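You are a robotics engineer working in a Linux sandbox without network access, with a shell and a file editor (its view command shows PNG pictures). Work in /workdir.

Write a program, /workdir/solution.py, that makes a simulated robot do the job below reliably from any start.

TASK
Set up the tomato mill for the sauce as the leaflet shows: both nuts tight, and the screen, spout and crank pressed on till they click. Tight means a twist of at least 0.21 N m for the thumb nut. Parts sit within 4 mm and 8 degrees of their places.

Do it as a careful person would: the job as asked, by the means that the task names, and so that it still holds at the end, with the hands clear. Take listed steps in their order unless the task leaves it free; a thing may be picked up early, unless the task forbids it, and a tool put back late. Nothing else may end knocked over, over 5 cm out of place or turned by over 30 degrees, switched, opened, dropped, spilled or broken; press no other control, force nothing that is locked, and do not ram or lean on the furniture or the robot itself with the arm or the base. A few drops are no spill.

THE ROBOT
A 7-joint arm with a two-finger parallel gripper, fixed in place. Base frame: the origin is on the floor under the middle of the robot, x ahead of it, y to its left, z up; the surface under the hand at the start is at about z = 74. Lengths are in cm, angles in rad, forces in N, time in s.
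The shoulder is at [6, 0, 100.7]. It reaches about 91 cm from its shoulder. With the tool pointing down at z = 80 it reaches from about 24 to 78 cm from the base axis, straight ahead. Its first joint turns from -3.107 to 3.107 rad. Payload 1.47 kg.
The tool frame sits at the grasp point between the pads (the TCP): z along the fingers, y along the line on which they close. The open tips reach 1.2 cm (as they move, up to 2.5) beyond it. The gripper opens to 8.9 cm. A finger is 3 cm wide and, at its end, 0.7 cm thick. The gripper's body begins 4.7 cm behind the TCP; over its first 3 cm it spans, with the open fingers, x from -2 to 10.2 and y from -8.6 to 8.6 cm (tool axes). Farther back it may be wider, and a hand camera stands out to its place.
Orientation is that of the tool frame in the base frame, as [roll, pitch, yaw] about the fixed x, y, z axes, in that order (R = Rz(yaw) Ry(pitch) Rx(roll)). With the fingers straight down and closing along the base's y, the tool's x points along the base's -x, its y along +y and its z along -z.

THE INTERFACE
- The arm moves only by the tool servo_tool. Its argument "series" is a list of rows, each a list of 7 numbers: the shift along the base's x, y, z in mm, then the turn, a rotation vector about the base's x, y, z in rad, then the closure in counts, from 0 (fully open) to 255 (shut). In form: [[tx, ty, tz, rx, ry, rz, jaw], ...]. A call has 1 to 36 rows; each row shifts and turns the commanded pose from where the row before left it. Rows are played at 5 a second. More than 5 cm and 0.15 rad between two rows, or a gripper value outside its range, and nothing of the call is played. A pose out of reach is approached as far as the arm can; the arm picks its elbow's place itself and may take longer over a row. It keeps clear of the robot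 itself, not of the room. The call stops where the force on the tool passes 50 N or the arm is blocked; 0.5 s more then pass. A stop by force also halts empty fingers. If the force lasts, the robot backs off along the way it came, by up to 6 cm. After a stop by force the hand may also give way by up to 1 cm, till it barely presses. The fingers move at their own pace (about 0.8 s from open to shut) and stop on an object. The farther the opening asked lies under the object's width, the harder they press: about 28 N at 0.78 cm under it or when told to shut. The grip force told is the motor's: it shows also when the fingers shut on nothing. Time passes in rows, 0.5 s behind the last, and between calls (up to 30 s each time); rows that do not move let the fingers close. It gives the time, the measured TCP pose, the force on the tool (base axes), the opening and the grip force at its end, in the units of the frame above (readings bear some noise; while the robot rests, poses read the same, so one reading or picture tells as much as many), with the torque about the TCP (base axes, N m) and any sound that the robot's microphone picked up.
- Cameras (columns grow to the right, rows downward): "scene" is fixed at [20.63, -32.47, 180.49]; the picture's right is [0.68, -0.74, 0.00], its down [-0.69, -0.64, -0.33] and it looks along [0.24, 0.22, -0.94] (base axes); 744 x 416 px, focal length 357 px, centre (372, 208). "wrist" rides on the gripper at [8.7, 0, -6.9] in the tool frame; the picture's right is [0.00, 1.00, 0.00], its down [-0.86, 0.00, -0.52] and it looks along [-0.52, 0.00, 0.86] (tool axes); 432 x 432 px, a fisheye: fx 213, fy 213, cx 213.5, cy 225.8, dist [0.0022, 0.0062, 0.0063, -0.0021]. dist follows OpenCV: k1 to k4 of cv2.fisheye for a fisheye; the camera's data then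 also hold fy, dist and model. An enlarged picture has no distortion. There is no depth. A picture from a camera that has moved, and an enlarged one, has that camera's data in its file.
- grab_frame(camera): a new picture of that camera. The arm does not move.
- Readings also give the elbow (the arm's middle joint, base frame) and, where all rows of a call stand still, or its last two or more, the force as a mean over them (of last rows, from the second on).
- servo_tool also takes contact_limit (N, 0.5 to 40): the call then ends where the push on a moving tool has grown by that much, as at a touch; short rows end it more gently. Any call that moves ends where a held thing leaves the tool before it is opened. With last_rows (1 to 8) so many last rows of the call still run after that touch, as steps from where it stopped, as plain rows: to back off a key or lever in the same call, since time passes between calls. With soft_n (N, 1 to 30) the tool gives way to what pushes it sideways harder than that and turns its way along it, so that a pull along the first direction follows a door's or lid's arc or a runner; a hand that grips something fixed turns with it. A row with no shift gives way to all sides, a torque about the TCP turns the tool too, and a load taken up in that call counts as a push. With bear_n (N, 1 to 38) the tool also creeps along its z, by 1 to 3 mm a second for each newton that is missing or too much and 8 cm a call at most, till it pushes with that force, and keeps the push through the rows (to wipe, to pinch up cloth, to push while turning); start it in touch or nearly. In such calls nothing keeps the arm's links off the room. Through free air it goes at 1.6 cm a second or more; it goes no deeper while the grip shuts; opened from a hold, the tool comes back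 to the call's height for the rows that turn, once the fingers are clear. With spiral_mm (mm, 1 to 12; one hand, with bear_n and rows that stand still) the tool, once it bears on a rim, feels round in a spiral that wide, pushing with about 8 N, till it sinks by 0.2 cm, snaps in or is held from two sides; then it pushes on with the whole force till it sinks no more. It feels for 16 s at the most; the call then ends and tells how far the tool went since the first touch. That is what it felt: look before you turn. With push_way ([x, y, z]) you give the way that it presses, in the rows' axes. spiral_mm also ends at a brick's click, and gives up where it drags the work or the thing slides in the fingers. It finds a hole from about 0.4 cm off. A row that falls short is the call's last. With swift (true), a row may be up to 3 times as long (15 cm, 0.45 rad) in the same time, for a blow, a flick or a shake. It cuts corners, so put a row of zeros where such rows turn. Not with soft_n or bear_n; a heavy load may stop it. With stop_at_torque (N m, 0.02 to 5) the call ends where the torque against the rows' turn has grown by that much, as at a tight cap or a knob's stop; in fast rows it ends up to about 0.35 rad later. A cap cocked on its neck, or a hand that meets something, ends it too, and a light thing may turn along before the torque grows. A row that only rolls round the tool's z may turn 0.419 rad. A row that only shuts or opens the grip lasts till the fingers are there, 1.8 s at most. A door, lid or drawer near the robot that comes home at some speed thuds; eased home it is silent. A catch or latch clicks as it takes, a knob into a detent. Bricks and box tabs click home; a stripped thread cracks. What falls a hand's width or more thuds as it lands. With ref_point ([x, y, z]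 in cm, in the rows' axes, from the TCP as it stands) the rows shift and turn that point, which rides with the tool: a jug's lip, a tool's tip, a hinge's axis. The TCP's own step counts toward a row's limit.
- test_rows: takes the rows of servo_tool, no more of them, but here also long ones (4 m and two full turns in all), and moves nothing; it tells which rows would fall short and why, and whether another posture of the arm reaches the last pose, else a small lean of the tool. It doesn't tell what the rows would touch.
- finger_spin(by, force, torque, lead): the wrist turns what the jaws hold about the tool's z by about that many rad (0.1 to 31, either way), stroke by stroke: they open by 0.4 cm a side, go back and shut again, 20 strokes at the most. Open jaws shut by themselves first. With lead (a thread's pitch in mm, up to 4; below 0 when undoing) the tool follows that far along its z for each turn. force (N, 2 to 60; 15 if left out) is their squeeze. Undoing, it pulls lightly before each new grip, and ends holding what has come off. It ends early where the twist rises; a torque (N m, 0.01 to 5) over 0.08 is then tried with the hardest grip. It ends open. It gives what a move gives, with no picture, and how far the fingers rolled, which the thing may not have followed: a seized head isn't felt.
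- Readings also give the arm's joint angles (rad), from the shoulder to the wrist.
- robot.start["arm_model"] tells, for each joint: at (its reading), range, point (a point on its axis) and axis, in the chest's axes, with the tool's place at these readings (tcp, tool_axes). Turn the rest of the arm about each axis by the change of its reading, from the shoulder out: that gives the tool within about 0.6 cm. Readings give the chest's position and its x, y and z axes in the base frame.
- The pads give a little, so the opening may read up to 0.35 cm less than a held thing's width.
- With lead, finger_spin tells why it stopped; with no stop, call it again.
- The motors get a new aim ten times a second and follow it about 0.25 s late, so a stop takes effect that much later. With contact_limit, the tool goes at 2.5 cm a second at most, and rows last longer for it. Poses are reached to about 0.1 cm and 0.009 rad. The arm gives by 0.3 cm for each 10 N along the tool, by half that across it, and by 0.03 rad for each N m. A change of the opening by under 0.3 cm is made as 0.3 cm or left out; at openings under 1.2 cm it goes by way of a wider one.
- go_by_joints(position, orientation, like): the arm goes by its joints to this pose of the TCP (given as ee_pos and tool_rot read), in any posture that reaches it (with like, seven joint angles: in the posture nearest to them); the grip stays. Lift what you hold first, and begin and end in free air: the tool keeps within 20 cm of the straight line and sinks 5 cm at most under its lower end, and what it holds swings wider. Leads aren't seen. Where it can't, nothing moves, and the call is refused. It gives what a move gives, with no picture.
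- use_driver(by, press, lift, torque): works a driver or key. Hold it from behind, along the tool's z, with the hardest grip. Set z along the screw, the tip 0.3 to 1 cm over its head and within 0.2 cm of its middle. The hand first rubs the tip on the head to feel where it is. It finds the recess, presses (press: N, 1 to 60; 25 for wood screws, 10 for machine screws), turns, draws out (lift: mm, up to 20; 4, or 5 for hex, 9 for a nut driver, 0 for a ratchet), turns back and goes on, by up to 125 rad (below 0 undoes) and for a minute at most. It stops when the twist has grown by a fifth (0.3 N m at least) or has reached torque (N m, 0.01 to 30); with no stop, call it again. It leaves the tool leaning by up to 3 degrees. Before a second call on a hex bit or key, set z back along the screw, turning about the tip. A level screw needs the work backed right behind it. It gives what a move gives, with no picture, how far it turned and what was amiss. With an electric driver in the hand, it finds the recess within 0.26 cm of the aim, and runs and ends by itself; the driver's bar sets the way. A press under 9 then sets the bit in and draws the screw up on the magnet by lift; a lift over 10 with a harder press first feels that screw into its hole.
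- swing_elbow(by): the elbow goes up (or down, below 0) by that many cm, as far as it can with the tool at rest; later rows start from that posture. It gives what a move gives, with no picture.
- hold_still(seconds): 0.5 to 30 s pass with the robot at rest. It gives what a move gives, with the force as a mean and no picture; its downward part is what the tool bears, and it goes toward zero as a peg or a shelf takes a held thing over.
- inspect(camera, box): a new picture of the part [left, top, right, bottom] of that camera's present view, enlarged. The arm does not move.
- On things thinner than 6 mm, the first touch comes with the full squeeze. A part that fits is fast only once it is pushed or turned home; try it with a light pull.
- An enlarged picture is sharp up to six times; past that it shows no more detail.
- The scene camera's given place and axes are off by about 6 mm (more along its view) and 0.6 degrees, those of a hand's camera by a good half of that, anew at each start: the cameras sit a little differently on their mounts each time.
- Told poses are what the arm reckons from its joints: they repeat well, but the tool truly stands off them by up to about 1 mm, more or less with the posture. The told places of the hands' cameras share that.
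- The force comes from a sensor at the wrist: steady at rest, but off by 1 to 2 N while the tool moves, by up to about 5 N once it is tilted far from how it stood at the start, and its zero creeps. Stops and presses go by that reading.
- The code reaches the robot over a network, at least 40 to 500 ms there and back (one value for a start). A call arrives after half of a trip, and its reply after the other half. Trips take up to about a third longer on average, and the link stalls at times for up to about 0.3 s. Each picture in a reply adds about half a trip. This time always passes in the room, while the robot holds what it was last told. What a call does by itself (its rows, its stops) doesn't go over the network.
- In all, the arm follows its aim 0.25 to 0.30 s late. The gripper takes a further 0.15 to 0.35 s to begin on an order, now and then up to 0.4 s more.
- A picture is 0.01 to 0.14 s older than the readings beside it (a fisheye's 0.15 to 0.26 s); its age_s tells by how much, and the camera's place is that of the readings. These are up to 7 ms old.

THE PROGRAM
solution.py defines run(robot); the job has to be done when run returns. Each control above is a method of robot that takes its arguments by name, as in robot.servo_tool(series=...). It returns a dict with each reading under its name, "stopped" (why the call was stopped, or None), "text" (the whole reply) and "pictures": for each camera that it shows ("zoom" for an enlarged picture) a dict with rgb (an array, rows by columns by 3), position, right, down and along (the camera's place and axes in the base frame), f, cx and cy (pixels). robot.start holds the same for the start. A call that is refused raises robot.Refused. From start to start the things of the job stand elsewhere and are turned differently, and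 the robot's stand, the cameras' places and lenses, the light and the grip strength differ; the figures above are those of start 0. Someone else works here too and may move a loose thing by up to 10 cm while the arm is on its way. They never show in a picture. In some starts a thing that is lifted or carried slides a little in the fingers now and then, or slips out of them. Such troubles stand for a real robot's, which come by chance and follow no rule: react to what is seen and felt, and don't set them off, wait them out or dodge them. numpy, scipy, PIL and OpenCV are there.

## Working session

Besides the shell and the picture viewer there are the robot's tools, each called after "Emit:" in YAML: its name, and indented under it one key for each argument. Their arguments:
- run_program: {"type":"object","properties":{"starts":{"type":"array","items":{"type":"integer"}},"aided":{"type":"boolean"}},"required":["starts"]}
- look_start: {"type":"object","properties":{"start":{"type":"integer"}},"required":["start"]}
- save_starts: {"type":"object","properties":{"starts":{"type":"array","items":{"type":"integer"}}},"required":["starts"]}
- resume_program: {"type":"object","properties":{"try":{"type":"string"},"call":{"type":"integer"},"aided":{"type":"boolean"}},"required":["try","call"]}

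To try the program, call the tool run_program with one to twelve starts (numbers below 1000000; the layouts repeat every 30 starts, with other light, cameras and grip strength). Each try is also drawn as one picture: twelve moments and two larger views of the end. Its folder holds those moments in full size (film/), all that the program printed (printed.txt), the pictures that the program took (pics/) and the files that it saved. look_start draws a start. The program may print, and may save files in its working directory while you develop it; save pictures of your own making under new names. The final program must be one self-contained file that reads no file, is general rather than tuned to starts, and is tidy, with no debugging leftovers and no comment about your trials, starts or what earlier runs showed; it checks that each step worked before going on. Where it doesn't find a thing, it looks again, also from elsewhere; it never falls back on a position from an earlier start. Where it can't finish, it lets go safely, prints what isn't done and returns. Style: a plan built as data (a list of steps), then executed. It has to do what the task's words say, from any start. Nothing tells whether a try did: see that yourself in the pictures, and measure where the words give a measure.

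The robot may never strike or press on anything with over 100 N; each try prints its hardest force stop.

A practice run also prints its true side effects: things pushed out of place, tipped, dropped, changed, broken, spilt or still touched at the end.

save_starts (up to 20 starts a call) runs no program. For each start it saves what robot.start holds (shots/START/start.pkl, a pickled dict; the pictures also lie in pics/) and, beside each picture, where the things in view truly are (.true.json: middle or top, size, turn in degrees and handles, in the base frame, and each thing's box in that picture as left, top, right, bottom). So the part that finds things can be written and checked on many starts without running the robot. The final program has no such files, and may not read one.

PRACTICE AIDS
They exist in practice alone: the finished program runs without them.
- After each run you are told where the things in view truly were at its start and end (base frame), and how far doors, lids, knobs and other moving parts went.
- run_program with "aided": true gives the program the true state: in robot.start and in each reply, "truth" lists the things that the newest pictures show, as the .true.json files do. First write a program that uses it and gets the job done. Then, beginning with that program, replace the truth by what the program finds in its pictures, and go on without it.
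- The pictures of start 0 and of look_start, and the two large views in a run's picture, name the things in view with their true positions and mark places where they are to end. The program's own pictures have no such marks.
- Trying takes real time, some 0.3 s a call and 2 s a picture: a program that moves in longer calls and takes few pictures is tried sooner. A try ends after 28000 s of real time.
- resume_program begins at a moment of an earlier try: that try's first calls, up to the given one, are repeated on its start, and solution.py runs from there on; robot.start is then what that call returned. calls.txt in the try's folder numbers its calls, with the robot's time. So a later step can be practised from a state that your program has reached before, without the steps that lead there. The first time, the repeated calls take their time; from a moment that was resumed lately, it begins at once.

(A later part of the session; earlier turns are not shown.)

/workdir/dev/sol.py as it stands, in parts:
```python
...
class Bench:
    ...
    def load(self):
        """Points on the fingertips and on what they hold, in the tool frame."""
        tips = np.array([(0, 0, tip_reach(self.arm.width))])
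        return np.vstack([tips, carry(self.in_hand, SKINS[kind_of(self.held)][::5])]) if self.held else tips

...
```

```bash
cd /workdir/dev; grep -n -B28 -m1 "arm near the robot" ../runs/060_start1013/log.txt | sed 's/ T \[[^]]*\]//; s/the commanded pose.*//' | cut -c1-210; echo; grep -n -B16 -m1 "arm near the robot" ../runs/060_start1018/log.txt | sed 's/ T \[[^]]*\]//; s/the commanded pose.*//' | cut -c1-210;  echo; grep -n -B16 -m1 "arm near the robot" ../runs/060_start1017/log.txt | sed 's/ T \[[^]]*\]//; s/the commanded pose.*//' | cut -c1-210
```

```text
665-  #620 hold_ t1314 r2511  {'seconds': 0.5} [ 13.37  46.68 107.6 ] F [ 1.1 -0.3  0.6] w 8.890 0.000  mean force: [0.86, -0.32, 0.61]
666-  #622 go_by t1317 r2513   [ 40.91  31.27 107.62] F [ 0.8 -0.4  0.5] w 8.890 0.100 [ 0.71 -0.4   0.02  2.31  0.01  0.73 -0.  ] 
667-  #623 hold_ t1318 r2514  {'seconds': 0.5} [ 40.91  31.27 107.61] F [ 0.9 -0.3  0.6] w 8.890 0.100  mean force: [0.84, -0.22, 0.75]
668-  #625 go_by t1320 r2515   [ 69.23  15.85 107.67] F [ 0.5 -0.3  0.6] w 8.890 0.000 [0.24 0.22 0.   1.64 0.   0.78 0.  ] 
669-  #626 hold_ t1321 r2516  {'seconds': 0.5} [ 69.17  16.   107.66] F [ 0.8 -0.1  0.8] w 8.890 0.000  mean force: [0.83, -0.29, 0.67]
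670-  #628 go_by t1354 r2867   [55.   28.86 96.83] F [ 0.9 -0.2  0.7] w 8.890 0.100 [ 0.41  0.27  0.04  1.74  0.25  1.07 -1.34] 
671-  #629 hold_ t1355 r2868  {'seconds': 0.5} [54.96 28.87 96.79] F [ 1.  -0.4  0.8] w 8.890 0.000  mean force: [1.01, -0.39, 0.72]
672-  #631 go_by t1360 r2872   [57.88 24.42 96.75] F [ 0.8 -0.2  0.5] w 8.890 0.100 [ 0.55  0.28 -0.03  1.71 -0.26  1.07  1.35] 
673-  #632 hold_ t1361 r2872  {'seconds': 0.5} [57.87 24.43 96.75] F [0.7 0.  0.5] w 8.890 0.100  mean force: [0.77, -0.12, 0.57]
674- fit110 crank share 0.26 [51.57 31.7  74.12] yaw 57.9 moved [ 0.3   2.45 -1.08] [-0.09  3.25 -2.07]  n4 first 0.25
675-  #634 go_by t1366 r2879   [72.47 21.01 96.73] F [ 1.1 -0.2  0.2] w 8.890 0.000 [ 0.2   0.82  0.07  0.89  0.19  1.36 -1.26] 
676-  #635 hold_ t1367 r2880  {'seconds': 0.5} [72.45 21.05 96.76] F [0.8 0.1 0.7] w 8.890 0.100  mean force: [0.93, -0.08, 0.65]
677-  #637 go_by t1371 r2883   [74.25 16.32 96.82] F [ 1.  -0.3  0.5] w 8.890 0.100 [ 0.34  0.86 -0.07  0.81 -0.18  1.39  1.26] 
678-  #638 hold_ t1372 r2884  {'seconds': 0.5} [74.26 16.31 96.8 ] F [ 0.9 -0.5  0.6] w 8.890 0.000  mean force: [0.99, -0.45, 0.55]
679- fit111 crank share 0.12 [76.88 19.44 74.03] yaw 66.2 moved [ 0.31  6.51 -0.46] [-172.93    8.02  -15.77]  n4 first 0.05
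680-  #640 go_by t1376 r2890   [32.65 54.86 98.5 ] F [ 1.  -0.2  0.5] w 8.890 0.100 [ 1.14  0.42 -0.04  1.46  0.05  1.2  -0.06] 
681-  #641 go_by t1379 r2892   [-14.97  43.08  96.74] F [ 1.1 -0.2  0.7] w 8.890 0.100 [ 1.77 -0.02  0.15  2.1   0.29  1.01 -1.4 ] 
682-  #642 hold_ t1380 r2893  {'seconds': 0.5} [-14.97  43.08  96.74] F [1.2 0.  0.7] w 8.890 0.100  mean force: [1.14, -0.22, 0.72]
683-  REFUSED go_by_joints it found no way there; nothing moved
684-  #644 go_by t1382 r2894   [-14.4   43.24  96.63] F [ 1.  -0.4  0.7] w 8.890 0.100 [ 1.76 -0.02  0.17  2.09  0.23  1.01 -1.12] 
685-  #645 go_by t1383 r2895   [-13.95  43.32  96.45] F [ 1.  -0.3  0.9] w 8.890 0.100 [ 1.76 -0.02  0.18  2.09  0.17  1.01 -0.84] 
686-  #646 go_by t1384 r2896   [-13.4   43.46  96.34] F [ 0.9 -0.2  0.7] w 8.890 0.100 [ 1.75 -0.02  0.2   2.09  0.12  1.01 -0.56] 
687-  #647 go_by t1385 r2896   [-12.91  43.65  96.24] F [ 0.8 -0.3  0.6] w 8.890 0.100 [ 1.74 -0.02  0.21  2.09  0.07  1.01 -0.29] 
688-  #648 go_by t1386 r2897   [-12.45  43.87  96.23] F [ 1.2 -0.6  0.5] w 8.890 0.100 [ 1.74 -0.02  0.23  2.09  0.    1.01 -0.01] 
689-  #649 go_by t1388 r2898   [-12.07  44.1   96.23] F [ 0.9 -0.2  0.8] w 8.890 0.100 [ 1.73 -0.01  0.25  2.09 -0.05  1.01  0.27] 
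690-  REFUSED go_by_joints it found no way there; nothing moved
691-  #650 servo t1390 r2899 [0.43 0.29 0.07]  [-11.68  44.36  96.34] F [ 1.1 -0.4  0.6] w 8.890 0.000  
692-  REFUSED go_by_joints it found no way there; nothing moved
693:  #651 servo t1392 r2900 [0.4  0.33 0.11]  [-11.63  44.54  96.33] F [ 1.  -0.4  0.7] w 8.890 0.100  stops so far: 1 | stopped in row 3: the arm was blocked (arm near the robot's body); 

323- fit54 nut share 0.66 [22.85 63.35 76.2 ] yaw 179.6 moved [0.07 0.08 0.1 ] [-1.28  0.13 -0.  ]  n1 first 0.66
324-  #303 servo t654 r1066 [ 2.29  8.36 -7.38] {'contact_limit': 5} [21.56 58.49 79.87] F [-0.2  0.5  1.4] w 4.990 0.000  
325- fit55 nut share 0.77 [22.84 63.36 76.21] yaw 179.6 moved [ 0.01 -0.01  0.01] [ 0.01 -0.01 -0.  ]  n1 first 0.77
326-  #305 servo t656 r1068 [0. 0. 0.]  [21.54 58.48 79.88] F [-0.3  0.7  1.4] w 4.420 0.100  mean force: [-0.2, 0.43, 1.47]
327-  #306 servo t659 r1070 [ 0.93  3.41 -2.79] {'contact_limit': 5} [22.42 61.88 77.07] F [-0.3  0.6  1.6] w 4.420 0.100  
328-  #307 servo t660 r1071 [0. 0. 0.]  [22.42 61.88 77.12] F [-0.4  0.6  1.4] w 2.690 27.900  mean force: [-0.38, 0.54, 1.47]
329-  #308 servo t663 r1074 [-0.69 -2.51  5.41] {'contact_limit': 15} [21.8  59.39 82.61] F [0.  0.4 1.2] w 2.690 27.800  
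330-  #309 go_by t695 r1351   [17.06 60.67 95.93] F [0.  0.4 1.3] w 2.690 28.200 [ 1.72  0.22 -0.23  2.27  0.49 -0.26 -0.31] 
331-  #310 go_by t697 r1353   [-10.79  60.46  90.05] F [-0.2  0.1  0.7] w 2.690 27.900 [ 1.89  0.41 -0.05  1.77  0.03  0.69 -0.66] 
332-  REFUSED go_by_joints it found no way there; nothing moved
333-  #311 go_by t698 r1354   [-13.    58.06  89.65] F [-0.5  0.1  0.9] w 2.690 28.300 [ 1.95  0.46 -0.04  1.65 -0.12  0.93 -0.72] 
334-  REFUSED go_by_joints it found no way there; nothing moved
335-  #312 servo t700 r1356 [-0.85 -2.27  0.72]  [-13.79  55.74  90.49] F [-1.   0.   0.1] w 2.690 28.100  
336-  REFUSED go_by_joints it found no way there; nothing moved
337-  #313 servo t701 r1357 [-0.03 -1.95  2.02]  [-13.78  53.87  92.59] F [-0.8  0.1  0.1] w 2.690 27.700  
338-  REFUSED go_by_joints it found no way there; nothing moved
339:  #314 servo t703 r1359 [ 0.17 -1.81  3.36]  [-13.85  52.51  94.77] F [-1.7 -0.5  0. ] w 2.690 28.400  stops so far: 1 | stopped in row 3: the arm was blocked (arm near the robot's body); 

831-  REFUSED go_by_joints it found no way there; nothing moved
832-  #792 servo t1682 r3493 [-1.52 -1.35  0.06]  [-17.99  50.32  96.22] F [-0.3  0.5  0.9] w 8.880 0.100  
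833-  REFUSED go_by_joints it found no way there; nothing moved
834-  #793 servo t1684 r3494 [-1.47 -1.37  0.09]  [-19.57  48.91  96.31] F [-0.2  0.2  1.1] w 8.880 0.100  
835-  REFUSED go_by_joints it found no way there; nothing moved
836-  #794 servo t1685 r3495 [-1.41 -1.38  0.11]  [-21.02  47.53  96.48] F [-0.5  0.2  1.2] w 8.880 0.100  
837-  REFUSED go_by_joints it found no way there; nothing moved
838-  #795 servo t1686 r3496 [-1.35 -1.4   0.14]  [-22.26  46.11  96.61] F [-0.3  0.2  1.3] w 8.880 0.100  
839-  #796 hold_ t1687 r3496  {'seconds': 0.5} [-22.28  46.11  96.61] F [-0.3  0.3  1.3] w 8.880 0.100  mean force: [-0.22, 0.2, 1.28]
840-  REFUSED go_by_joints it found no way there; nothing moved
841-  #798 go_by t1688 r3498   [-21.68  46.35  96.27] F [-0.4  0.5  0.8] w 8.880 0.100 [ 1.79  0.19  0.27  1.86  0.16  1.03 -1.02] 
842-  REFUSED go_by_joints it found no way there; nothing moved
843-  #799 servo t1690 r3499 [ 0.52  0.25 -0.2 ]  [-21.26  46.55  96.11] F [-0.7  0.2  1.2] w 8.880 0.000  
844-  REFUSED go_by_joints it found no way there; nothing moved
845-  #800 servo t1691 r3499 [ 0.51  0.29 -0.13]  [-20.73  46.87  96.  ] F [-0.1  0.3  1.1] w 8.880 0.000  
846-  REFUSED go_by_joints it found no way there; nothing moved
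847:  #801 servo t1692 r3500 [ 0.5   0.32 -0.07]  [-20.7   46.92  96.01] F [-0.1 -0.1  1.1] w 8.880 0.000  stops so far: 1 | stopped in row 2: the arm was blocked (arm near the robot's body); 
```

```bash
cd /workdir/dev; ./tr 060_start1019 6 200 | head -70; cat ../runs/060_start1019/printed.txt | tail; ls ../runs/060_start1019 ../runs/060_start1019/film
```

```text
  #68 servo t189 r675 [0. 0. 0.]  [46.66 -3.57 96.52] F [0.1 0.  0. ] w 8.880 0.100  mean force: [-0.17, 0.0, -0.11]
  #69 go_by t192 r676   [ 45.71 -22.21  89.01] F [-0.3  0.1  0. ] w 8.880 0.000 [-0.43  0.05 -0.08  2.22  0.    0.88  0.02] 
  #70 hold_ t193 r677  {'seconds': 0.5} [ 45.72 -22.14  88.99] F [-0.2  0.1 -0.2] w 8.880 0.000  mean force: [-0.2, 0.09, -0.22]
 fit13 bowl share 0.93 [ 47.83 -18.44  73.99] yaw -0.0 moved [-0.02  0.05 -0.02] [-0.09  0.02  0.01]  n1 first 0.93
  #72 servo t197 r680 [-0.02  0.07 -5.08] {'contact_limit': 5} [ 45.72 -22.03  83.93] F [-0.3  0.1  0.3] w 8.880 0.000  
 fit14 bowl share 0.15 [ 47.84 -18.13  73.98] yaw -0.0 moved [ 0.01  0.31 -0.01] [ 0.19 -0.06  0.  ]  n1 first 0.15
TROUBLE the bowl is not where it was
  #131 go_by t304 r759   [ 37.11 -14.3   93.02] F [-0.3 -0.2 -0.8] w 5.560 27.200 [-0.42 -0.39 -0.01  2.54 -0.    0.99  0.09] 
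  #132 go_by t306 r761   [ 55.15 -13.51  93.63] F [-0.5 -0.6 -0.6] w 5.560 27.700 [-0.27  0.16 -0.    1.94  0.    1.04  0.47] 
  #133 servo t308 r762 [-1.2  -0.34  1.  ]  [ 53.89 -13.89  94.63] F [-0.2  0.1 -0.1] w 6.800 0.100  heard: thud
  #134 servo t310 r763 [0. 0. 0.]  [ 53.92 -13.87  94.62] F [ 0.   0.1 -0.2] w 0.000 21.500  mean force: [-0.13, 0.09, -0.04]
  #135 hold_ t313 r765  {'seconds': 2} [ 53.92 -13.87  94.62] F [0. 0. 0.] w 0.000 21.300  mean force: [-0.15, 0.09, -0.05]
DROPPED cup 0.670 [ 53.9  -13.78  89.66] [([54.1, -14.3, 78.3], 11)]
TROUBLE the cup has slipped out of the fingers
  #287 go_by t730 r1157   [45.31  3.14 95.88] F [-0.7  0.1  0.1] w 2.650 28.000 [ 0.07 -0.24  0.02  2.32  0.    1.06  2.69] 
  #288 go_by t731 r1158   [46.09  3.18 94.46] F [-0.3  0.3  0.1] w 2.650 27.700 [ 0.06 -0.2   0.02  2.32 -0.    1.02  2.69] 
  #289 servo t733 r1160 [ 1.2  -0.36  1.  ]  [47.23  2.76 95.45] F [-0.5  0.3  0.2] w 3.930 0.100  heard: thud
  #290 servo t735 r1161 [0. 0. 0.]  [47.22  2.79 95.43] F [-0.5  0.   0. ] w 0.000 22.000  mean force: [-0.48, 0.27, 0.09] | heard: thud
  #291 hold_ t738 r1164  {'seconds': 2} [47.22  2.79 95.43] F [-0.5  0.3  0.1] w 0.000 22.000  mean force: [-0.45, 0.3, 0.09]
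DROPPED near nut 0.880 [47.26  2.79 92.58] [([32.2, -3.0, 75.3], 90)]
TROUBLE the near nut has slipped out of the fingers
  #322 servo t817 r1293 [0. 0. 0.]  [58.21  7.56 96.52] F [-0.6  0.1  0.5] w 4.410 0.000  mean force: [-0.5, -0.04, 0.28]
  #323 go_by t818 r1295   [ 58.22   7.57 100.31] F [-0.7  0.3  0.4] w 4.410 0.100 [ 0.25  0.11 -0.01  1.84 -0.26  1.13  1.35] 
  #324 go_by t822 r1298   [54.72 17.17 99.62] F [-0.6  0.1 -0.2] w 4.410 0.000 [ 0.72  0.31 -0.06  1.71 -0.76  1.51 -0.89] 
  #325 go_by t824 r1299   [54.74 17.12 88.26] F [-0.8  0.   0.1] w 4.410 0.100 [ 0.7   0.46 -0.06  1.82 -0.79  1.31 -0.72] 
  #326 hold_ t825 r1300  {'seconds': 0.5} [54.75 17.15 88.25] F [-0.4  0.   0.3] w 4.410 0.000  mean force: [-0.51, -0.01, 0.27]
 fit58 nut share 0.13 [58.12  7.49 80.09] yaw 99.3 moved [-0.2  -0.29 -0.17] [ 0.29  1.23 -1.96]  n1 first 0.13
TROUBLE the near nut is not where it was
  #334 servo t836 r1310 [0. 0. 0.]  [52.93 22.81 93.56] F [-0.5  0.1  0.2] w 8.880 0.100  mean force: [-0.69, 0.07, 0.31]
  #335 go_by t838 r1312   [ 57.85  11.14 102.01] F [-0.8 -0.3  0.5] w 8.880 0.100 [ 0.2   0.11 -0.09  1.79  0.27  1.18 -1.35] 
  #336 hold_ t840 r1313  {'seconds': 0.5} [ 57.86  11.14 102.01] F [-0.7  0.1  0.2] w 8.880 0.100  mean force: [-0.65, 0.01, 0.13]
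  #338 go_by t845 r1317   [ 58.99   6.6  102.  ] F [-0.8  0.1  0.2] w 8.880 0.100 [ 0.25  0.12 -0.04  1.77 -0.26  1.18  1.34] 
  #339 hold_ t846 r1318  {'seconds': 0.5} [ 58.98   6.59 102.  ] F [-0.9  0.   0.2] w 8.880 0.100  mean force: [-0.86, -0.04, 0.21]
 fit59 nut share 0.59 [58.21  7.07 82.03] yaw 100.0 moved [-0.63 -0.3   1.76] [-0.1   1.41 -0.08]  n13 first 0.59
TROUBLE no grip on the near nut is in reach
bowl: the bowl is not where it was
cup: the cup has slipped out of the fingers
near nut: the near nut has slipped out of the fingers
near nut: the near nut is not where it was
near nut: no grip on the near nut is in reach
Stopped: not found: pusher. Not done: near nut, worm, screen, spout, bush, crank, hopper, pusher.
../runs/060_start1019:
calls.txt
film
film.png
fits
log.txt
pics
printed.txt
rummage442.pkl
solution.py
state_0.pkl
state_1.pkl
state_2.pkl
state_3.pkl
state_4.pkl
state_r442.pkl
state_t138.pkl
state_t294.pkl
state_t329.pkl
state_t342.pkl
state_t75.pkl
trouble137.jpg
trouble293.jpg
trouble328.jpg
trouble341.jpg
trouble74.jpg

../runs/060_start1019/film:
00_0s.png
01_40s.png
02_86s.png
03_194s.png
04_268s.png
05_371s.png
06_510s.png
07_722s.png
08_976s.png
09_1144s.png
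10_1341s.png
11_1536s.png
```

```bash
cd /workdir/dev; sed -n '/DROPPED near nut/,$p' ../runs/060_start1019/log.txt | sed 's/ T \[[^]]*\]//; s/the commanded pose.*//' | grep -v hold_ | cut -c1-190 | head -90; grep -n "pusher" ../runs/060_start1019/log.txt | head -5 | cut -c1-200
```

```text
DROPPED near nut 0.880 [47.26  2.79 92.58] [([32.2, -3.0, 75.3], 90)]
TROUBLE the near nut has slipped out of the fingers
== state t294 at call 294
  #296 servo t744 r1169 [0. 0. 0.]  [47.22  2.79 95.43] F [-0.5  0.2  0. ] w 1.070 0.000  mean force: [-0.5, 0.28, 0.08]
  #297 servo t746 r1171 [0.   0.01 4.  ]  [47.19  2.8  99.47] F [-0.8  0.2  0.2] w 1.070 0.100  
  #298 servo t747 r1172 [0.   0.01 4.  ]  [ 47.21   2.78 103.48] F [-0.7  0.1  0.1] w 1.070 0.000  
  #299 servo t750 r1173 [0. 0. 0.]  [ 47.2    2.78 103.43] F [-0.6  0.1  0.2] w 8.840 0.100  mean force: [-0.61, 0.02, 0.27]
  #300 go_by t753 r1176   [ 47.47   4.24 105.87] F [-0.7  0.1  0.3] w 8.840 0.100 [ 0.06 -0.24 -0.02  2.05  0.12  1.3   0.68] 
  #301 go_by t756 r1179   [ 47.83   5.73 108.59] F [-0.2 -0.1  0. ] w 8.840 0.000 [ 0.08 -0.26 -0.07  2.01  0.23  1.32 -1.31] 
  #304 go_by t763 r1184   [ 48.63   1.1  108.62] F [-0.5  0.1  0.3] w 8.840 0.100 [ 0.07 -0.25  0.07  2.   -0.22  1.32  1.3 ] 
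 fit55 nut share 0.18 [46.71  3.19 85.7 ] yaw -75.2 moved [-0.06 -0.62  2.01] [-16.92   3.87   0.03]  n5 first 0.18
  #307 go_by t770 r1192   [46.77 -3.2  96.55] F [-0.1 -0.1  0.1] w 8.840 0.100 [-0.12 -0.26 -0.07  2.34  0.27  0.99 -1.4 ] 
  #310 go_by t776 r1198   [46.5  -7.89 96.51] F [-0.5  0.1  0.3] w 8.840 0.100 [-0.16 -0.24  0.08  2.33 -0.26  0.99  1.38] 
 fit56 nut share 0.12 [48.67 -5.29 73.1 ] yaw 179.5 moved [ 1.03 -0.26 -1.4 ] [ -22.21  -10.83 -177.88]  n13 first 0.06
  #313 go_by t783 r1207   [44.61  2.84 99.33] F [-0.7 -0.3  0.2] w 8.840 0.100 [ 0.07 -0.65  0.    2.73 -0.01  0.56  0.02] 
  #316 go_by t789 r1213   [56.91 12.13 96.56] F [-0.6  0.3  0.3] w 8.840 0.200 [ 0.15  0.12 -0.01  1.93  0.28  1.02 -1.39] 
  #319 go_by t795 r1218   [58.21  7.56 96.52] F [-0.3 -0.2  0.3] w 8.840 0.000 [ 0.25  0.14 -0.02  1.92 -0.28  1.03  1.38] 
 fit57 nut share 0.53 [57.8   7.63 80.27] yaw 100.4 moved [3.46 2.69 6.2 ] [  25.48    4.69 -148.22]  n78 first 0.18
  #322 servo t817 r1293 [0. 0. 0.]  [58.21  7.56 96.52] F [-0.6  0.1  0.5] w 4.410 0.000  mean force: [-0.5, -0.04, 0.28]
  #323 go_by t818 r1295   [ 58.22   7.57 100.31] F [-0.7  0.3  0.4] w 4.410 0.100 [ 0.25  0.11 -0.01  1.84 -0.26  1.13  1.35] 
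  #324 go_by t822 r1298   [54.72 17.17 99.62] F [-0.6  0.1 -0.2] w 4.410 0.000 [ 0.72  0.31 -0.06  1.71 -0.76  1.51 -0.89] 
  #325 go_by t824 r1299   [54.74 17.12 88.26] F [-0.8  0.   0.1] w 4.410 0.100 [ 0.7   0.46 -0.06  1.82 -0.79  1.31 -0.72] 
 fit58 nut share 0.13 [58.12  7.49 80.09] yaw 99.3 moved [-0.2  -0.29 -0.17] [ 0.29  1.23 -1.96]  n1 first 0.13
TROUBLE the near nut is not where it was
== state t329 at call 329
  #331 servo t831 r1306 [0. 0. 0.]  [54.75 17.15 88.24] F [-0.6  0.1  0.2] w 5.400 0.100  mean force: [-0.5, -0.04, 0.29]
  #332 servo t833 r1308 [-0.93  2.83  2.67]  [53.8  20.02 90.92] F [-0.5  0.   0.3] w 5.400 0.000  
  #333 servo t834 r1309 [-0.93  2.83  2.67]  [52.91 22.82 93.54] F [-0.8  0.1  0.4] w 5.400 0.100  
  #334 servo t836 r1310 [0. 0. 0.]  [52.93 22.81 93.56] F [-0.5  0.1  0.2] w 8.880 0.100  mean force: [-0.69, 0.07, 0.31]
  #335 go_by t838 r1312   [ 57.85  11.14 102.01] F [-0.8 -0.3  0.5] w 8.880 0.100 [ 0.2   0.11 -0.09  1.79  0.27  1.18 -1.35] 
  #338 go_by t845 r1317   [ 58.99   6.6  102.  ] F [-0.8  0.1  0.2] w 8.880 0.100 [ 0.25  0.12 -0.04  1.77 -0.26  1.18  1.34] 
 fit59 nut share 0.59 [58.21  7.07 82.03] yaw 100.0 moved [-0.63 -0.3   1.76] [-0.1   1.41 -0.08]  n13 first 0.59
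TROUBLE no grip on the near nut is in reach
== state t342 at call 342
  #344 servo t880 r1424 [0. 0. 0.]  [ 58.98   6.59 102.  ] F [-0.8  0.   0.2] w 8.880 0.100  mean force: [-0.85, 0.02, 0.16]
  #345 servo t882 r1425 [-0.51  0.85  3.88]  [ 58.43   7.46 105.86] F [-0.5  0.3 -0.1] w 8.880 0.000  
  #346 servo t883 r1426 [-0.51  0.85  3.88]  [ 57.94   8.33 109.76] F [-0.7  0.2 -0.1] w 8.880 0.000  
  #347 servo t884 r1427 [0. 0. 0.]  [ 57.95   8.29 109.74] F [-0.9  0.3  0. ] w 8.880 0.000  mean force: [-0.77, 0.31, -0.03]
  #348 go_by t888 r1430   [ 58.25  10.61 103.69] F [-0.8  0.2  0.1] w 8.880 0.000 [ 0.05  0.12  0.06  1.73  0.25  1.23 -1.33] 
  #351 go_by t895 r1436   [ 59.41   6.06 103.73] F [-0.5  0.2  0.1] w 8.880 0.100 [ 0.26  0.13 -0.05  1.72 -0.24  1.23  1.32] 
 fit60 nut share 0.58 [58.81  7.46 83.47] yaw -114.2 moved [ 0.02 -0.67  1.48] [-21.28  -7.54 140.42]  n13 first 0.27
  #354 go_by t902 r1445   [55.26  7.87 99.35] F [-0.6 -0.1  0.5] w 8.880 0.100 [ 0.17 -0.22 -0.01  2.4  -0.01  0.46  0.01] 
  #357 go_by t907 r1450   [50.13  2.25 96.58] F [-0.6  0.   0. ] w 8.880 0.100 [-0.   -0.15 -0.05  2.24  0.28  0.99 -1.4 ] 
  #360 go_by t914 r1456   [50.46 -2.41 96.54] F [-0.7  0.1  0.2] w 8.880 0.100 [-0.06 -0.13  0.11  2.22 -0.27  0.99  1.39] 
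 fit61 nut share 0.44 [48.53 -0.29 74.15] yaw -166.0 moved [ 1.12 -1.79 -1.07] [   4.72   -2.82 -120.24]  n65 first 0.12
  #363 go_by t927 r1477   [45.09  6.05 96.68] F [-0.4  0.   0. ] w 8.880 0.100 [ 0.12 -0.3  -0.07  2.39  0.25  1.   -1.37] 
  #366 go_by t933 r1483   [45.95  1.38 96.7 ] F [-0.6 -0.3 -0.1] w 8.880 0.100 [ 0.1  -0.29  0.05  2.37 -0.27  1.    1.4 ] 
 fit62 nut share 0.57 [46.57  4.26 78.04] yaw -71.2 moved [1.2  1.39 3.16] [  2.95 -15.41 -43.92]  n13 first 0.08
  #369 go_by t942 r1493   [47.53  1.02 96.28] F [-0.7 -0.1 -0.1] w 8.880 0.100 [-0.   -0.23 -0.08  2.33  0.27  0.98 -1.39] 
  #372 go_by t948 r1499   [47.78 -3.66 96.25] F [-0.5 -0.1 -0.1] w 8.880 0.100 [-0.05 -0.22  0.07  2.32 -0.27  0.98  1.4 ] 
 fit63 nut share 0.18 [46.86  0.31 79.  ] yaw -178.5 moved [-1.62 -1.03  3.04] [-11.46 -26.64  -1.37]  n13 first 0.10
  #375 go_by t957 r1511   [46.69 13.7  96.36] F [-0.6  0.1  0.2] w 8.880 0.000 [ 0.3  -0.19 -0.07  2.29  0.27  0.98 -1.39] 
  #378 go_by t963 r1516   [48.26  9.29 96.33] F [-0.7  0.1  0.5] w 8.880 0.000 [ 0.24 -0.17  0.08  2.27 -0.27  0.98  1.39] 
 fit64 nut share 0.24 [47.6   8.41 76.86] yaw -91.3 moved [ 0.95 -2.02  2.55] [ 18.1   -1.75 -89.43]  n26 first 0.09
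  #381 go_by t972 r1529   [ 35.51  30.16 107.31] F [-0.3  0.3  0.1] w 8.880 0.000 [ 0.79 -0.57  0.01  2.44  0.01  0.76 -0.  ] 
  #384 go_by t976 r1533   [ 43.69   0.01 107.4 ] F [-0.5  0.1  0.1] w 8.880 0.100 [ 0.01 -0.74 -0.    2.55 -0.01  0.83  0.01] 
  #387 go_by t980 r1536   [ 52.87 -30.7  107.37] F [-0.8  0.   0.4] w 8.880 0.100 [-0.55 -0.08 -0.03  2.02 -0.    0.71  0.  ] 
  #390 go_by t991 r1552   [33.09 -0.83 96.56] F [-0.4  0.1  0.1] w 8.880 0.000 [-0.15 -0.81 -0.05  2.73  0.22  1.15 -1.36] 
  #393 go_by t998 r1557   [32.99 -5.54 96.54] F [-0.5  0.2  0.3] w 8.880 0.100 [-0.1  -0.78  0.07  2.72 -0.2   1.13  1.35] 
 fit65 nut share 0.80 [32.55 -2.08 75.34] yaw 141.9 moved [0.3  0.64 0.01] [-100.89   19.99  -85.5 ]  n78 first 0.37
  #396 go_by t1013 r1582   [ 45.84 -17.67 102.43] F [-0.7  0.   0.2] w 8.880 0.000 [-0.44 -0.2   0.01  2.1   0.02  1.17  0.01] 
  #397 go_by t1015 r1584   [ 50.81 -40.8   99.62] F [-0.7 -0.2  0.3] w 8.880 0.000 [-0.82  0.39 -0.    1.49  0.26  1.2  -1.33] 
  #400 go_by t1022 r1589   [ 47.81 -44.38  99.66] F [-0.4  0.4  0.3] w 8.880 0.100 [-0.71  0.4  -0.03  1.46 -0.24  1.21  1.32] 
 fit66 hopper share 0.85 [ 48.62 -41.92  73.95] yaw 0.1 moved [ 0.01  0.03 -0.02] [-0.04 -0.02 -0.01]  n2 first 0.85
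  #403 go_by t1029 r1596   [36.5   3.6  99.95] F [-0.7  0.3  0.1] w 8.880 0.000 [ 0.04 -0.67 -0.07  2.56  0.21  1.18 -1.33] 
  #406 go_by t1035 r1601   [37.   -1.13 99.88] F [-0.4 -0.1  0.4] w 8.880 0.100 [ 0.07 -0.65  0.05  2.55 -0.23  1.18  1.36] 
 fit67 pusher share 0.09 [34.81  1.16 77.29] yaw 0.0 moved [-1.08  0.23  3.26] [-3.32 -0.84 -0.05]  n2 first 0.05
  #409 go_by t1041 r1607   [33.17  1.23 99.31] F [-0.7 -0.1  0.1] w 8.880 0.000 [ 0.04 -1.26  0.    2.98  0.    0.93  0.01] 
  #412 go_by t1050 r1624   [24.17 14.94 97.22] F [-0.7  0.2  0. ] w 8.880 0.000 [ 0.55 -0.97 -0.07  2.79  0.19  1.26 -1.33] 
  #415 go_by t1057 r1629   [27.06 11.25 97.22] F [-0.6  0.   0.2] w 8.880 0.100 [ 0.61 -0.96  0.08  2.78 -0.18  1.25  1.33] 
 fit68 pusher share 0.18 [23.31 16.5  74.61] yaw 102.6 moved [-0.3   0.73 -1.83] [-0.02 -1.98  0.82]  n2 first 0.18
  #418 go_by t1064 r1635   [29.25  2.52 97.26] F [-0.8  0.1  0.4] w 8.880 0.000 [-0.04 -0.98 -0.06  2.79  0.2   1.27 -1.33] 
  #421 go_by t1070 r1640   [29.62 -2.13 97.25] F [-0.6  0.4  0.5] w 8.880 0.100 [ 0.04 -0.97  0.08  2.79 -0.18  1.25  1.32] 
 fit69 pusher share 0.14 [29.74 -5.45 75.56] yaw -70.9 moved [ 0.33 -0.62 -0.88] [-0.02 -2.46  1.36]  n4 first 0.14
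  #424 go_by t1077 r1647   [27.35  7.16 97.21] F [-1.   0.   0.3] w 8.880 0.100 [ 0.17 -1.02 -0.07  2.81  0.18  1.29 -1.33] 
  #427 go_by t1084 r1652   [28.77  2.57 97.24] F [-0.9 -0.1  0.1] w 8.880 0.200 [ 0.26 -1.    0.07  2.8  -0.19  1.28  1.33] 
 fit70 pusher share 0.18 [28.96 -1.23 79.  ] yaw -71.4 moved [ 1.25 -0.1   2.7 ] [-0.01 -8.11  0.8 ]  n2 first 0.16
  #430 go_by t1089 r1658   [ 32.17   1.18 102.21] F [-1.   0.2  0.3] w 8.880 0.000 [ 0.05 -1.35  0.    2.94 -0.    1.01  0.01] 
  #433 go_by t1094 r1665   [ 36.88   4.64 102.16] F [-0.6  0.   0.3] w 8.880 0.000 [ 0.06 -0.66 -0.06  2.49  0.21  1.23 -1.29] 
  #436 go_by t1100 r1670   [ 37.47  -2.18 102.18] F [-0.6  0.   0.2] w 8.880 0.000 [ 0.03 -0.65  0.05  2.48 -0.22  1.22  1.3 ] 
  #439 go_by t1106 r1674   [ 33.98   1.76 101.54] F [-0.7 -0.3  0.4] w 8.880 0.200 [ 0.12 -0.7   0.01  2.51 -0.08  1.33 -0.48] 
  #440 go_by t1109 r1676   [ 30.07   5.77 101.34] F [-0.6 -0.3  0.4] w 8.880 0.000 [ 0.18 -0.76 -0.01  2.53  0.07  1.44 -2.28] 
== state r442 at call 442
RUMMAGE pusher [35.85  1.11 77.  ] 284 [0.27 0.27 0.28 0.3 ]
 fit71 pusher share 0.49 [ 47.71 -10.9   88.86] yaw -104.0 moved [-7.42  4.39 -1.2 ] [ 27.43   9.97 134.27]  n24 first 0.28
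  #443 go_by t1144 r1944   [ 35.47  30.18 107.27] F [-0.7 -0.2  0.3] w 8.880 0.000 [ 0.78 -0.57  0.02  2.44  0.01  0.76 -0.01] 
  #446 go_by t1149 r1948   [ 43.72  -0.01 107.36] F [-0.6 -0.1  0.3] w 8.880 0.000 [ 0.   -0.74 -0.    2.55 -0.    0.83  0.01] 
  #449 go_by t1154 r1953   [ 52.87 -30.5  107.32] F [-0.8  0.   0.2] w 8.880 0.000 [-0.53 -0.09 -0.05  2.02 -0.    0.7   0.  ] 
  #452 go_by t1189 r2182   [ 63.28 -35.6   98.49] F [-0.7  0.1  0.2] w 8.880 0.000 [-0.66  0.69  0.04  1.05  0.22  1.32 -1.28] 
  #455 go_by t1195 r2187   [ 61.   -39.72  98.6 ] F [-0.8 -0.2  0.1] w 8.880 0.000 [-0.49  0.71 -0.09  1.01 -0.18  1.34  1.26] 
48: fit9 pusher share 0.65 [35.85  1.11 73.97] yaw 0.1 moved [ 0.03 -0.13 -0.03] [0.   0.   0.06]  n1 first 0.65
411: fit67 pusher share 0.09 [34.81  1.16 77.29] yaw 0.0 moved [-1.08  0.23  3.26] [-3.32 -0.84 -0.05]  n2 first 0.05
418: fit68 pusher share 0.18 [23.31 16.5  74.61] yaw 102.6 moved [-0.3   0.73 -1.83] [-0.02 -1.98  0.82]  n2 first 0.18
423: fit69 pusher share 0.14 [29.74 -5.45 75.56] yaw -70.9 moved [ 0.33 -0.62 -0.88] [-0.02 -2.46  1.36]  n4 first 0.14
428: fit70 pusher share 0.18 [28.96 -1.23 79.  ] yaw -71.4 moved [ 1.25 -0.1   2.7 ] [-0.01 -8.11  0.8 ]  n2 first 0.16
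```

```bash
cd /workdir/dev; cat layouts.py | head -30; grep -n "WORK_AREA" src/*.py | head; cat ../runs/*/log.txt | grep -A1 "REFUSED" | grep "#" | sed 's/.*r[0-9]* //' | sed 's/\[[^]]*\]  \[/[/' | cut -c1-30 | awk '{print $0}' | sort | uniq | awk 'NR%6==0' | head -50
```

```text
exec(open('/workdir/dev/sol.py').read())
import json
QUIET=True
def rigid(A,B):
    A,B=np.array(A)[:,:2],np.array(B)[:,:2]; a,b=A-A.mean(0),B-B.mean(0)
    yaw=np.arctan2((a[:,0]*b[:,1]-a[:,1]*b[:,0]).sum(),(a*b).sum()); p=upright(0,0,TABLE,yaw); p[:2,3]=B.mean(0)-p[:2,:2]@A.mean(0); return p
out={}
for s in range(30):
    st=pickle.load(open(f'/workdir/shots/{s}/start.pkl','rb'))
    T=[]
    for c in ('scene','wrist'):
        for t in json.load(open(f'/workdir/shots/{s}/pics/000_{c}.true.json'))['things']:
            if not any(u['name']==t['name'] and np.allclose(u['centre'],t['centre'],atol=.3) for u in T): T.append(t)
    g=lambda k:[t for t in T if t['name'].split()[-1]==k]
    P={}
    tool=frame(st['ee_pos'],Rotation.from_euler('xyz',st['tool_rot']).as_matrix())
    pics=[Picture(d,frame(d['position'],squared([d['right'],d['down'],d['along']])),(hand_shape(8.88),tool)) for d in (st['pictures']['wrist'],st['pictures']['scene'])]
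    ms=[]
    for p in pics:
        for sc,pose in seek('base',group('base'),np.array([6,0,0.]),90,lambda q: abs(np.linalg.norm(q[...,:2]-(6,0),axis=-1)-55)<25,[p],2):
            m=_fit(group('base'),pose,[p],(2,2,.3,.005,.005,.1),reaches=(2,1.5,1,.7,.5,.3)); ms.append((m.share,sc,m.pose))
    sh,sc,b=max(ms,key=lambda m:m[0]); P['base']=upright(*b[:2,3],TABLE,heading(b)); P['leaflet']=P['base']@LEAFLET
    for k in ('bowl','cup','hopper','pusher'):
        if g(k): P[k]=upright(*g(k)[0]['centre'][:2],TABLE)
    for n,t in zip(('far nut','near nut'),g('nut')): P[n]=upright(*t['centre'][:2],TABLE)
    if g('housing'):
        t=g('housing')[0]; q=upright(*t['centre'][:2],TABLE+3.5,np.radians(t['yaw'])); P['housing']=q@frame((1.1,0,0))
    for h,parts in CRADLED.items():
        ks=[k for k in parts if g(k)]
        if len(ks)>1:
src/2_models.py:99:WORK_AREA = np.array([(-62, -27.3), (56, 40)])
src/5_bench.py:50:        return ((places > WORK_AREA[0] + margin) & (places < WORK_AREA[1] - margin)).all(-1)
  [ 1.58 46.93 88.02] F [ 0.1 
  [ 19.65  58.47 105.61] F [0.
  [ 20.5   50.29 109.72] F [ 0
  [ 22.04  54.95 100.2 ] F [0.
  [ 30.    58.53 103.06] F [-0
  [ 48.27 -10.31 111.12] F [-0
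  [-0.87 63.32 97.86] F [-0.1 
  [-14.4   43.24  96.63] F [ 1
  [-17.41  45.07  96.58] F [ 1
  [-21.68  46.35  96.27] F [-0
  [-8.06 34.15 98.68] F [0.2 0
  [29.78 60.57 99.03] F [ 0.  
[  7.73  63.15 107.81] F [ 0.7
[ -2.13  65.12 100.09] F [ 0.8
[ -4.84  52.52 107.72] F [ 0.4
[ -9.55  57.83 107.44] F [-1.1
[ 7.82 39.77 98.71] F [-0.1 -0
[-11.66  44.38  96.32] F [ 0.9
[-14.33  46.86  96.42] F [ 0.3
[-16.06  52.01  89.86] F [-1. 
[-17.57  52.06  88.96] F [-0.9
[-17.99  43.46  99.37] F [-0.1
[-17.99  43.46  99.37] F [0. 1
[-17.99  43.46  99.38] F [ 0. 
[-17.99  43.46  99.38] F [-0.1
[-17.99  43.46  99.38] F [0. 0
[-18.    43.46  99.37] F [ 0.1
[-18.    43.46  99.37] F [-0.3
[-18.    43.46  99.37] F [0.3 
[-18.    43.46  99.38] F [ 0.3
[-18.    43.46  99.38] F [-0.4
[-2.04 67.97 98.44] F [ 1.  -0
[-21.46  49.74  95.96] F [-1.2
[-23.78  47.97  95.97] F [-1. 
[-25.4   48.89  96.15] F [-0.5
[-4.58 57.59 88.61] F [ 0.2 -0
[-6.41 60.97 86.86] F [ 1.  -0
[-7.79 64.35 84.76] F [ 1.  -0
```

```bash
cd /workdir/dev; python3 -c "
import pickle,numpy as np
L=pickle.load(open('layouts.pkl','rb'))
for s,v in L.items():
    P=v if isinstance(v,dict) else v[0]
    az={k:np.arctan2(p[1,3],p[0,3]-6) for k,p in P.items() if k!='leaflet'}
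    k=max(az,key=az.get); j=min(az,key=az.get)
    print(s,'base',P['base'][:2,3].round(0),'max',k,round(az[k],2),P[k][:2,3].round(0),'min',j,round(az[j],2))
"; sed -n 100,147p src/2_models.py; grep -n -A45 "^class Look" src/3_see.py
```

```text
0 base [53.  5.] max rest 0.86 [34. 32.] min hopper -0.78
1 base [34. 46.] max rest 1.73 [-2. 51.] min hopper 0.18
2 base [53. 12.] max rest 0.9 [32. 32.] min hopper -0.68
3 base [40. 40.] max rest 1.66 [ 2. 45.] min hopper 0.05
4 base [35. 50.] max rest 1.68 [ 0. 53.] min hopper 0.25
5 base [53.  5.] max rest 0.92 [30. 31.] min hopper -0.78
6 base [ 46. -39.] max rest -0.32 [ 50. -15.] min hopper -1.52
7 base [39. 47.] max rest 1.61 [ 4. 48.] min hopper 0.17
8 base [39. 46.] max rest 1.63 [ 3. 49.] min hopper 0.15
9 base [54. 11.] max rest 0.85 [33. 31.] min hopper -0.65
10 base [52.  5.] max rest 0.65 [40. 26.] min hopper -0.78
11 base [38. 46.] max rest 1.41 [13. 46.] min hopper 0.16
12 base [39. 46.] max rest 1.49 [10. 49.] min hopper 0.15
13 base [59. 12.] max rest 0.85 [37. 35.] min hopper -0.61
14 base [38. 47.] max rest 1.5 [10. 53.] min hopper 0.15
15 base [33. 46.] max rest 1.7 [-1. 50.] min hopper 0.16
16 base [53.  5.] max rest 0.92 [31. 33.] min hopper -0.82
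17 base [34. 51.] max rest 1.56 [ 7. 52.] min hopper 0.26
18 base [52. 34.] max rest 1.18 [32. 63.] min hopper -0.27
19 base [34. 51.] max rest 1.68 [-0. 54.] min hopper 0.24
20 base [40. 52.] max rest 1.57 [ 6. 53.] min hopper 0.25
21 base [60. 11.] max rest 0.86 [37. 35.] min hopper -0.63
22 base [52. 12.] max rest 1.02 [29. 37.] min hopper -0.7
23 base [44. 41.] max rest 1.42 [13. 44.] min hopper 0.06
24 base [39. 41.] max rest 1.63 [ 3. 47.] min hopper 0.07
25 base [30. 53.] max rest 1.71 [-2. 58.] min hopper 0.28
26 base [39. 40.] max near nut 1.51 [10. 60.] min hopper 0.07
27 base [33. 45.] max rest 1.68 [ 0. 54.] min hopper 0.16
28 base [34. 51.] max housing 1.43 [15. 63.] min hopper 0.25
29 base [54.  5.] max rest 0.85 [35. 32.] min hopper -0.78

# Where parts lie on their holders.
CRADLED = {
    "rack": {"worm": frame((-5.4, 4.55, 4.98), turn(EX * 2.17)), "screen": frame((-11.5, -3.95, 5.1), turn(EY * 0.012)),
             "spout": frame((4.6, -3.95, 5.0))},
    "rest": {"crank": frame((1.4, 3.5, 3.05), turn(EX * -1.56)), "bush": frame((6.2, 0, 2.98))},
}


# ---------------------------------------------------------------- the hand

WIDEST, FINGER_BREADTH = 8.88, 3.0


def tip_reach(width):
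    """How far the fingertips stand beyond the TCP; they swing on links."""
    return np.sqrt(5.5 ** 2 - (width / 2 - 0.89) ** 2) - 3.0


def hand_shape(width):
    tip, half = tip_reach(width), width / 2
    shape = Shape().block((-2, -5.3, -10), (2, 5.3, -4.7)).block((-4.5, -5.3, -24), (4.5, 5.3, -10))
    shape.block((-5.2, -1.7, -10.8), (-2, 1.7, -6.8))
    for side in (-1, 1):
        for x, inner, outer, back, front in ((1.5, 0, 0.75, 4.0, 0), (0.9, 0.3, 1.4, 4.0, 1.2),
                                             (0.9, 0.3, 2.3, 5.5, 2.8), (1.1, 0.3, 3.5, 7.5, 4.5),
                                             (1.1, 0, 4.6, 11, 6.5)):
            ys = sorted((side * (half + inner), side * (half + outer)))
            shape.block((-x, ys[0], tip - back), (x, ys[1], tip - front))
    return shape


CAMERA_BLOCKS = [np.array([(7.0, -1.8, -10.5), (10.6, 1.8, -5.8)]), np.array([(2, -1.8, -14), (12.5, 1.8, -7.7)])]


def hand_room(tool, width, cloud, most=3.0):
    """The least distance from the hand and its camera to the points or the table."""
    blocks = np.array(hand_shape(width).blocks + CAMERA_BLOCKS)
    middle, half = blocks.mean(1), (blocks[:, 1] - blocks[:, 0]) / 2
    room = (carry(tool, middle)[:, 2] - half @ abs(tool[2, :3])).min() - TABLE
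    points = carry(inverse(tool), cloud)
    points = points[((points > blocks[:, 0].min(0) - most) & (points < blocks[:, 1].max(0) + most)).all(1)]
    for m, h in zip(middle, half):
        out = abs(points - m) - h
        out = out[out.max(1) < most]
        if len(out):
            room = min(room, (np.linalg.norm(np.maximum(out, 0), axis=1) + np.minimum(out.max(1), 0)).min())
    return min(room, most)
273:class Look:
274-    """A way for a thing to rest on the table, and how to search for it: by its tint at some of its points,
275-    with that grain and in so many headings. From a way that has no tint it tips over into the one before."""
276-    rest: np.ndarray
277-    tint: str = None
278-    spots: np.ndarray = None
279-    grain: float = 0.0
280-    yaws: int = 1
281-
282-
283-STANDING = np.eye(4)
284-X_UP, X_DOWN, Z_DOWN = turn(EY * -np.pi / 2), turn(EY * np.pi / 2), turn(EY * np.pi)
285-# The usual way comes first, the one farthest from it last.
286-LOOKS = {
287-    "base": [Look(frame((-9, 0, 0)), "white",
288-                  np.array([(x, y, 1.2) for x in (8, 13, 19) for y in (-4, 0, 4)]), 0.7, 90)],
289-    "housing": [Look(frame((0, 0, 3.5)), "grey",
290-                     np.array([(x, y, -2.9) for x in (-1.5, 1.5) for y in (-6.6, -5, 5, 6.6)]), 0.4, 60)],
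291-    "rack": [Look(STANDING, "red", np.array([(x, 4.55, 5.5) for x in (-4, -2, 0, 2, 4, 6)]), 0.6, 90),
292-             Look(STANDING, "beech", np.array([(x, y, 0.65) for x in (-11, -4, 4, 11) for y in (1, 7)]), 0.6, 90)],
293-    "rest": [Look(STANDING, "beech", np.array([(-7, 3, 0.65), (-4, 3, 0.65), (-4, 0.5, 0.65), (4, 3, 0.65),
294-                                               (4, -3, 0.65), (7, -3, 0.65), (7, 3, 0.65)]), 0.5, 72)],
295-    "bowl": [Look(STANDING, "grey", ring(2.0, 4.9), 0.3)],
296-    "cup": [Look(STANDING, "grey", ring(1.2, 4.9), 0.25),
297-            Look(lying((1.6, 2.8), (4.96, 2.8), EZ), "steel", spine(EZ, 1, 4), 0.3, 36),
298-            Look(frame((0, 0, 4.96), Z_DOWN), "steel", ring(1.2, 0), 0.25)],
299-    "hopper": [Look(STANDING, "white", ring(4.0, 7.0), 0.3),
300-               Look(lying((0, 2), (5.55, 6), EZ), "steel", ring(3.0, 5.0), 0.4, 48),
301-               Look(lying((0, 5.2), (5.55, 6), EZ), yaws=12),
302-               Look(frame((0, 0, 7.4), Z_DOWN), "steel", ring(4.0, 3.3), 0.3)],
303-    "pusher": [Look(STANDING, "beech", np.vstack([ring(1.6, 3.0), ring(0.4, 10.8, 3)]), 0.25),
304-               Look(lying((3, 2.1), (10.3, 1.22), EZ), "beech", spine(EZ, 1, 10), 0.3, 60)],
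305-    "nut": [Look(STANDING, "black", ring(0.8, 2.0), 0.2),
306-            Look(lying((0.7, 1.3), (1.8, 1.3), EZ), "black", ring(0.6, 1.2), 0.2, 24),
307-            Look(frame((0, 0, 2), Z_DOWN), "black", ring(0.9, 0.5), 0.2)],
308-    "worm": [Look(lying((0, 2.33), (8, 2.33)), "red", spine(EX, 1, 14), 0.4, 72)],
309-    "screen": [Look(lying((1.6, 3.4), (12.4, 1.39)), "steel", spine(EX, 1, 11), 0.35, 60)],
310-    "spout": [Look(lying((0, 1.8), (4.2, 1.8)), "white", spine(EX, 1.3, 3.8), 0.25, 36),
311-              Look(frame(axes=X_UP), "steel", ring(1.3, 4.2) @ X_UP, 0.25),
312-              Look(frame((0, 0, 4.2), X_DOWN), "steel", ring(1.3, -0.5) @ X_DOWN, 0.25)],
313-    "bush": [Look(lying((-0.75, 1.1), (0.75, 1.1)), "brass", spine(EX, -0.5, 0.5), 0.2, 18),
314-             Look(frame((0, 0, 0.75), X_DOWN), "brass", ring(0.85, 0.75) @ X_DOWN, 0.2)],
315-    "crank": [Look(frame((3, 3.5, 1.2), turn(EX * -1.556)), "steel", spine(EX, -1.7, -0.3), 0.3, 60),
316-              Look(frame((3, 0, 7.9), turn(EX * -0.24)), yaws=12),
317-              Look(frame((3, -3.5, 1.2), turn(EX * 1.556)), "steel", spine(EX, -1.7, -0.3), 0.3, 60)],
318-}
```

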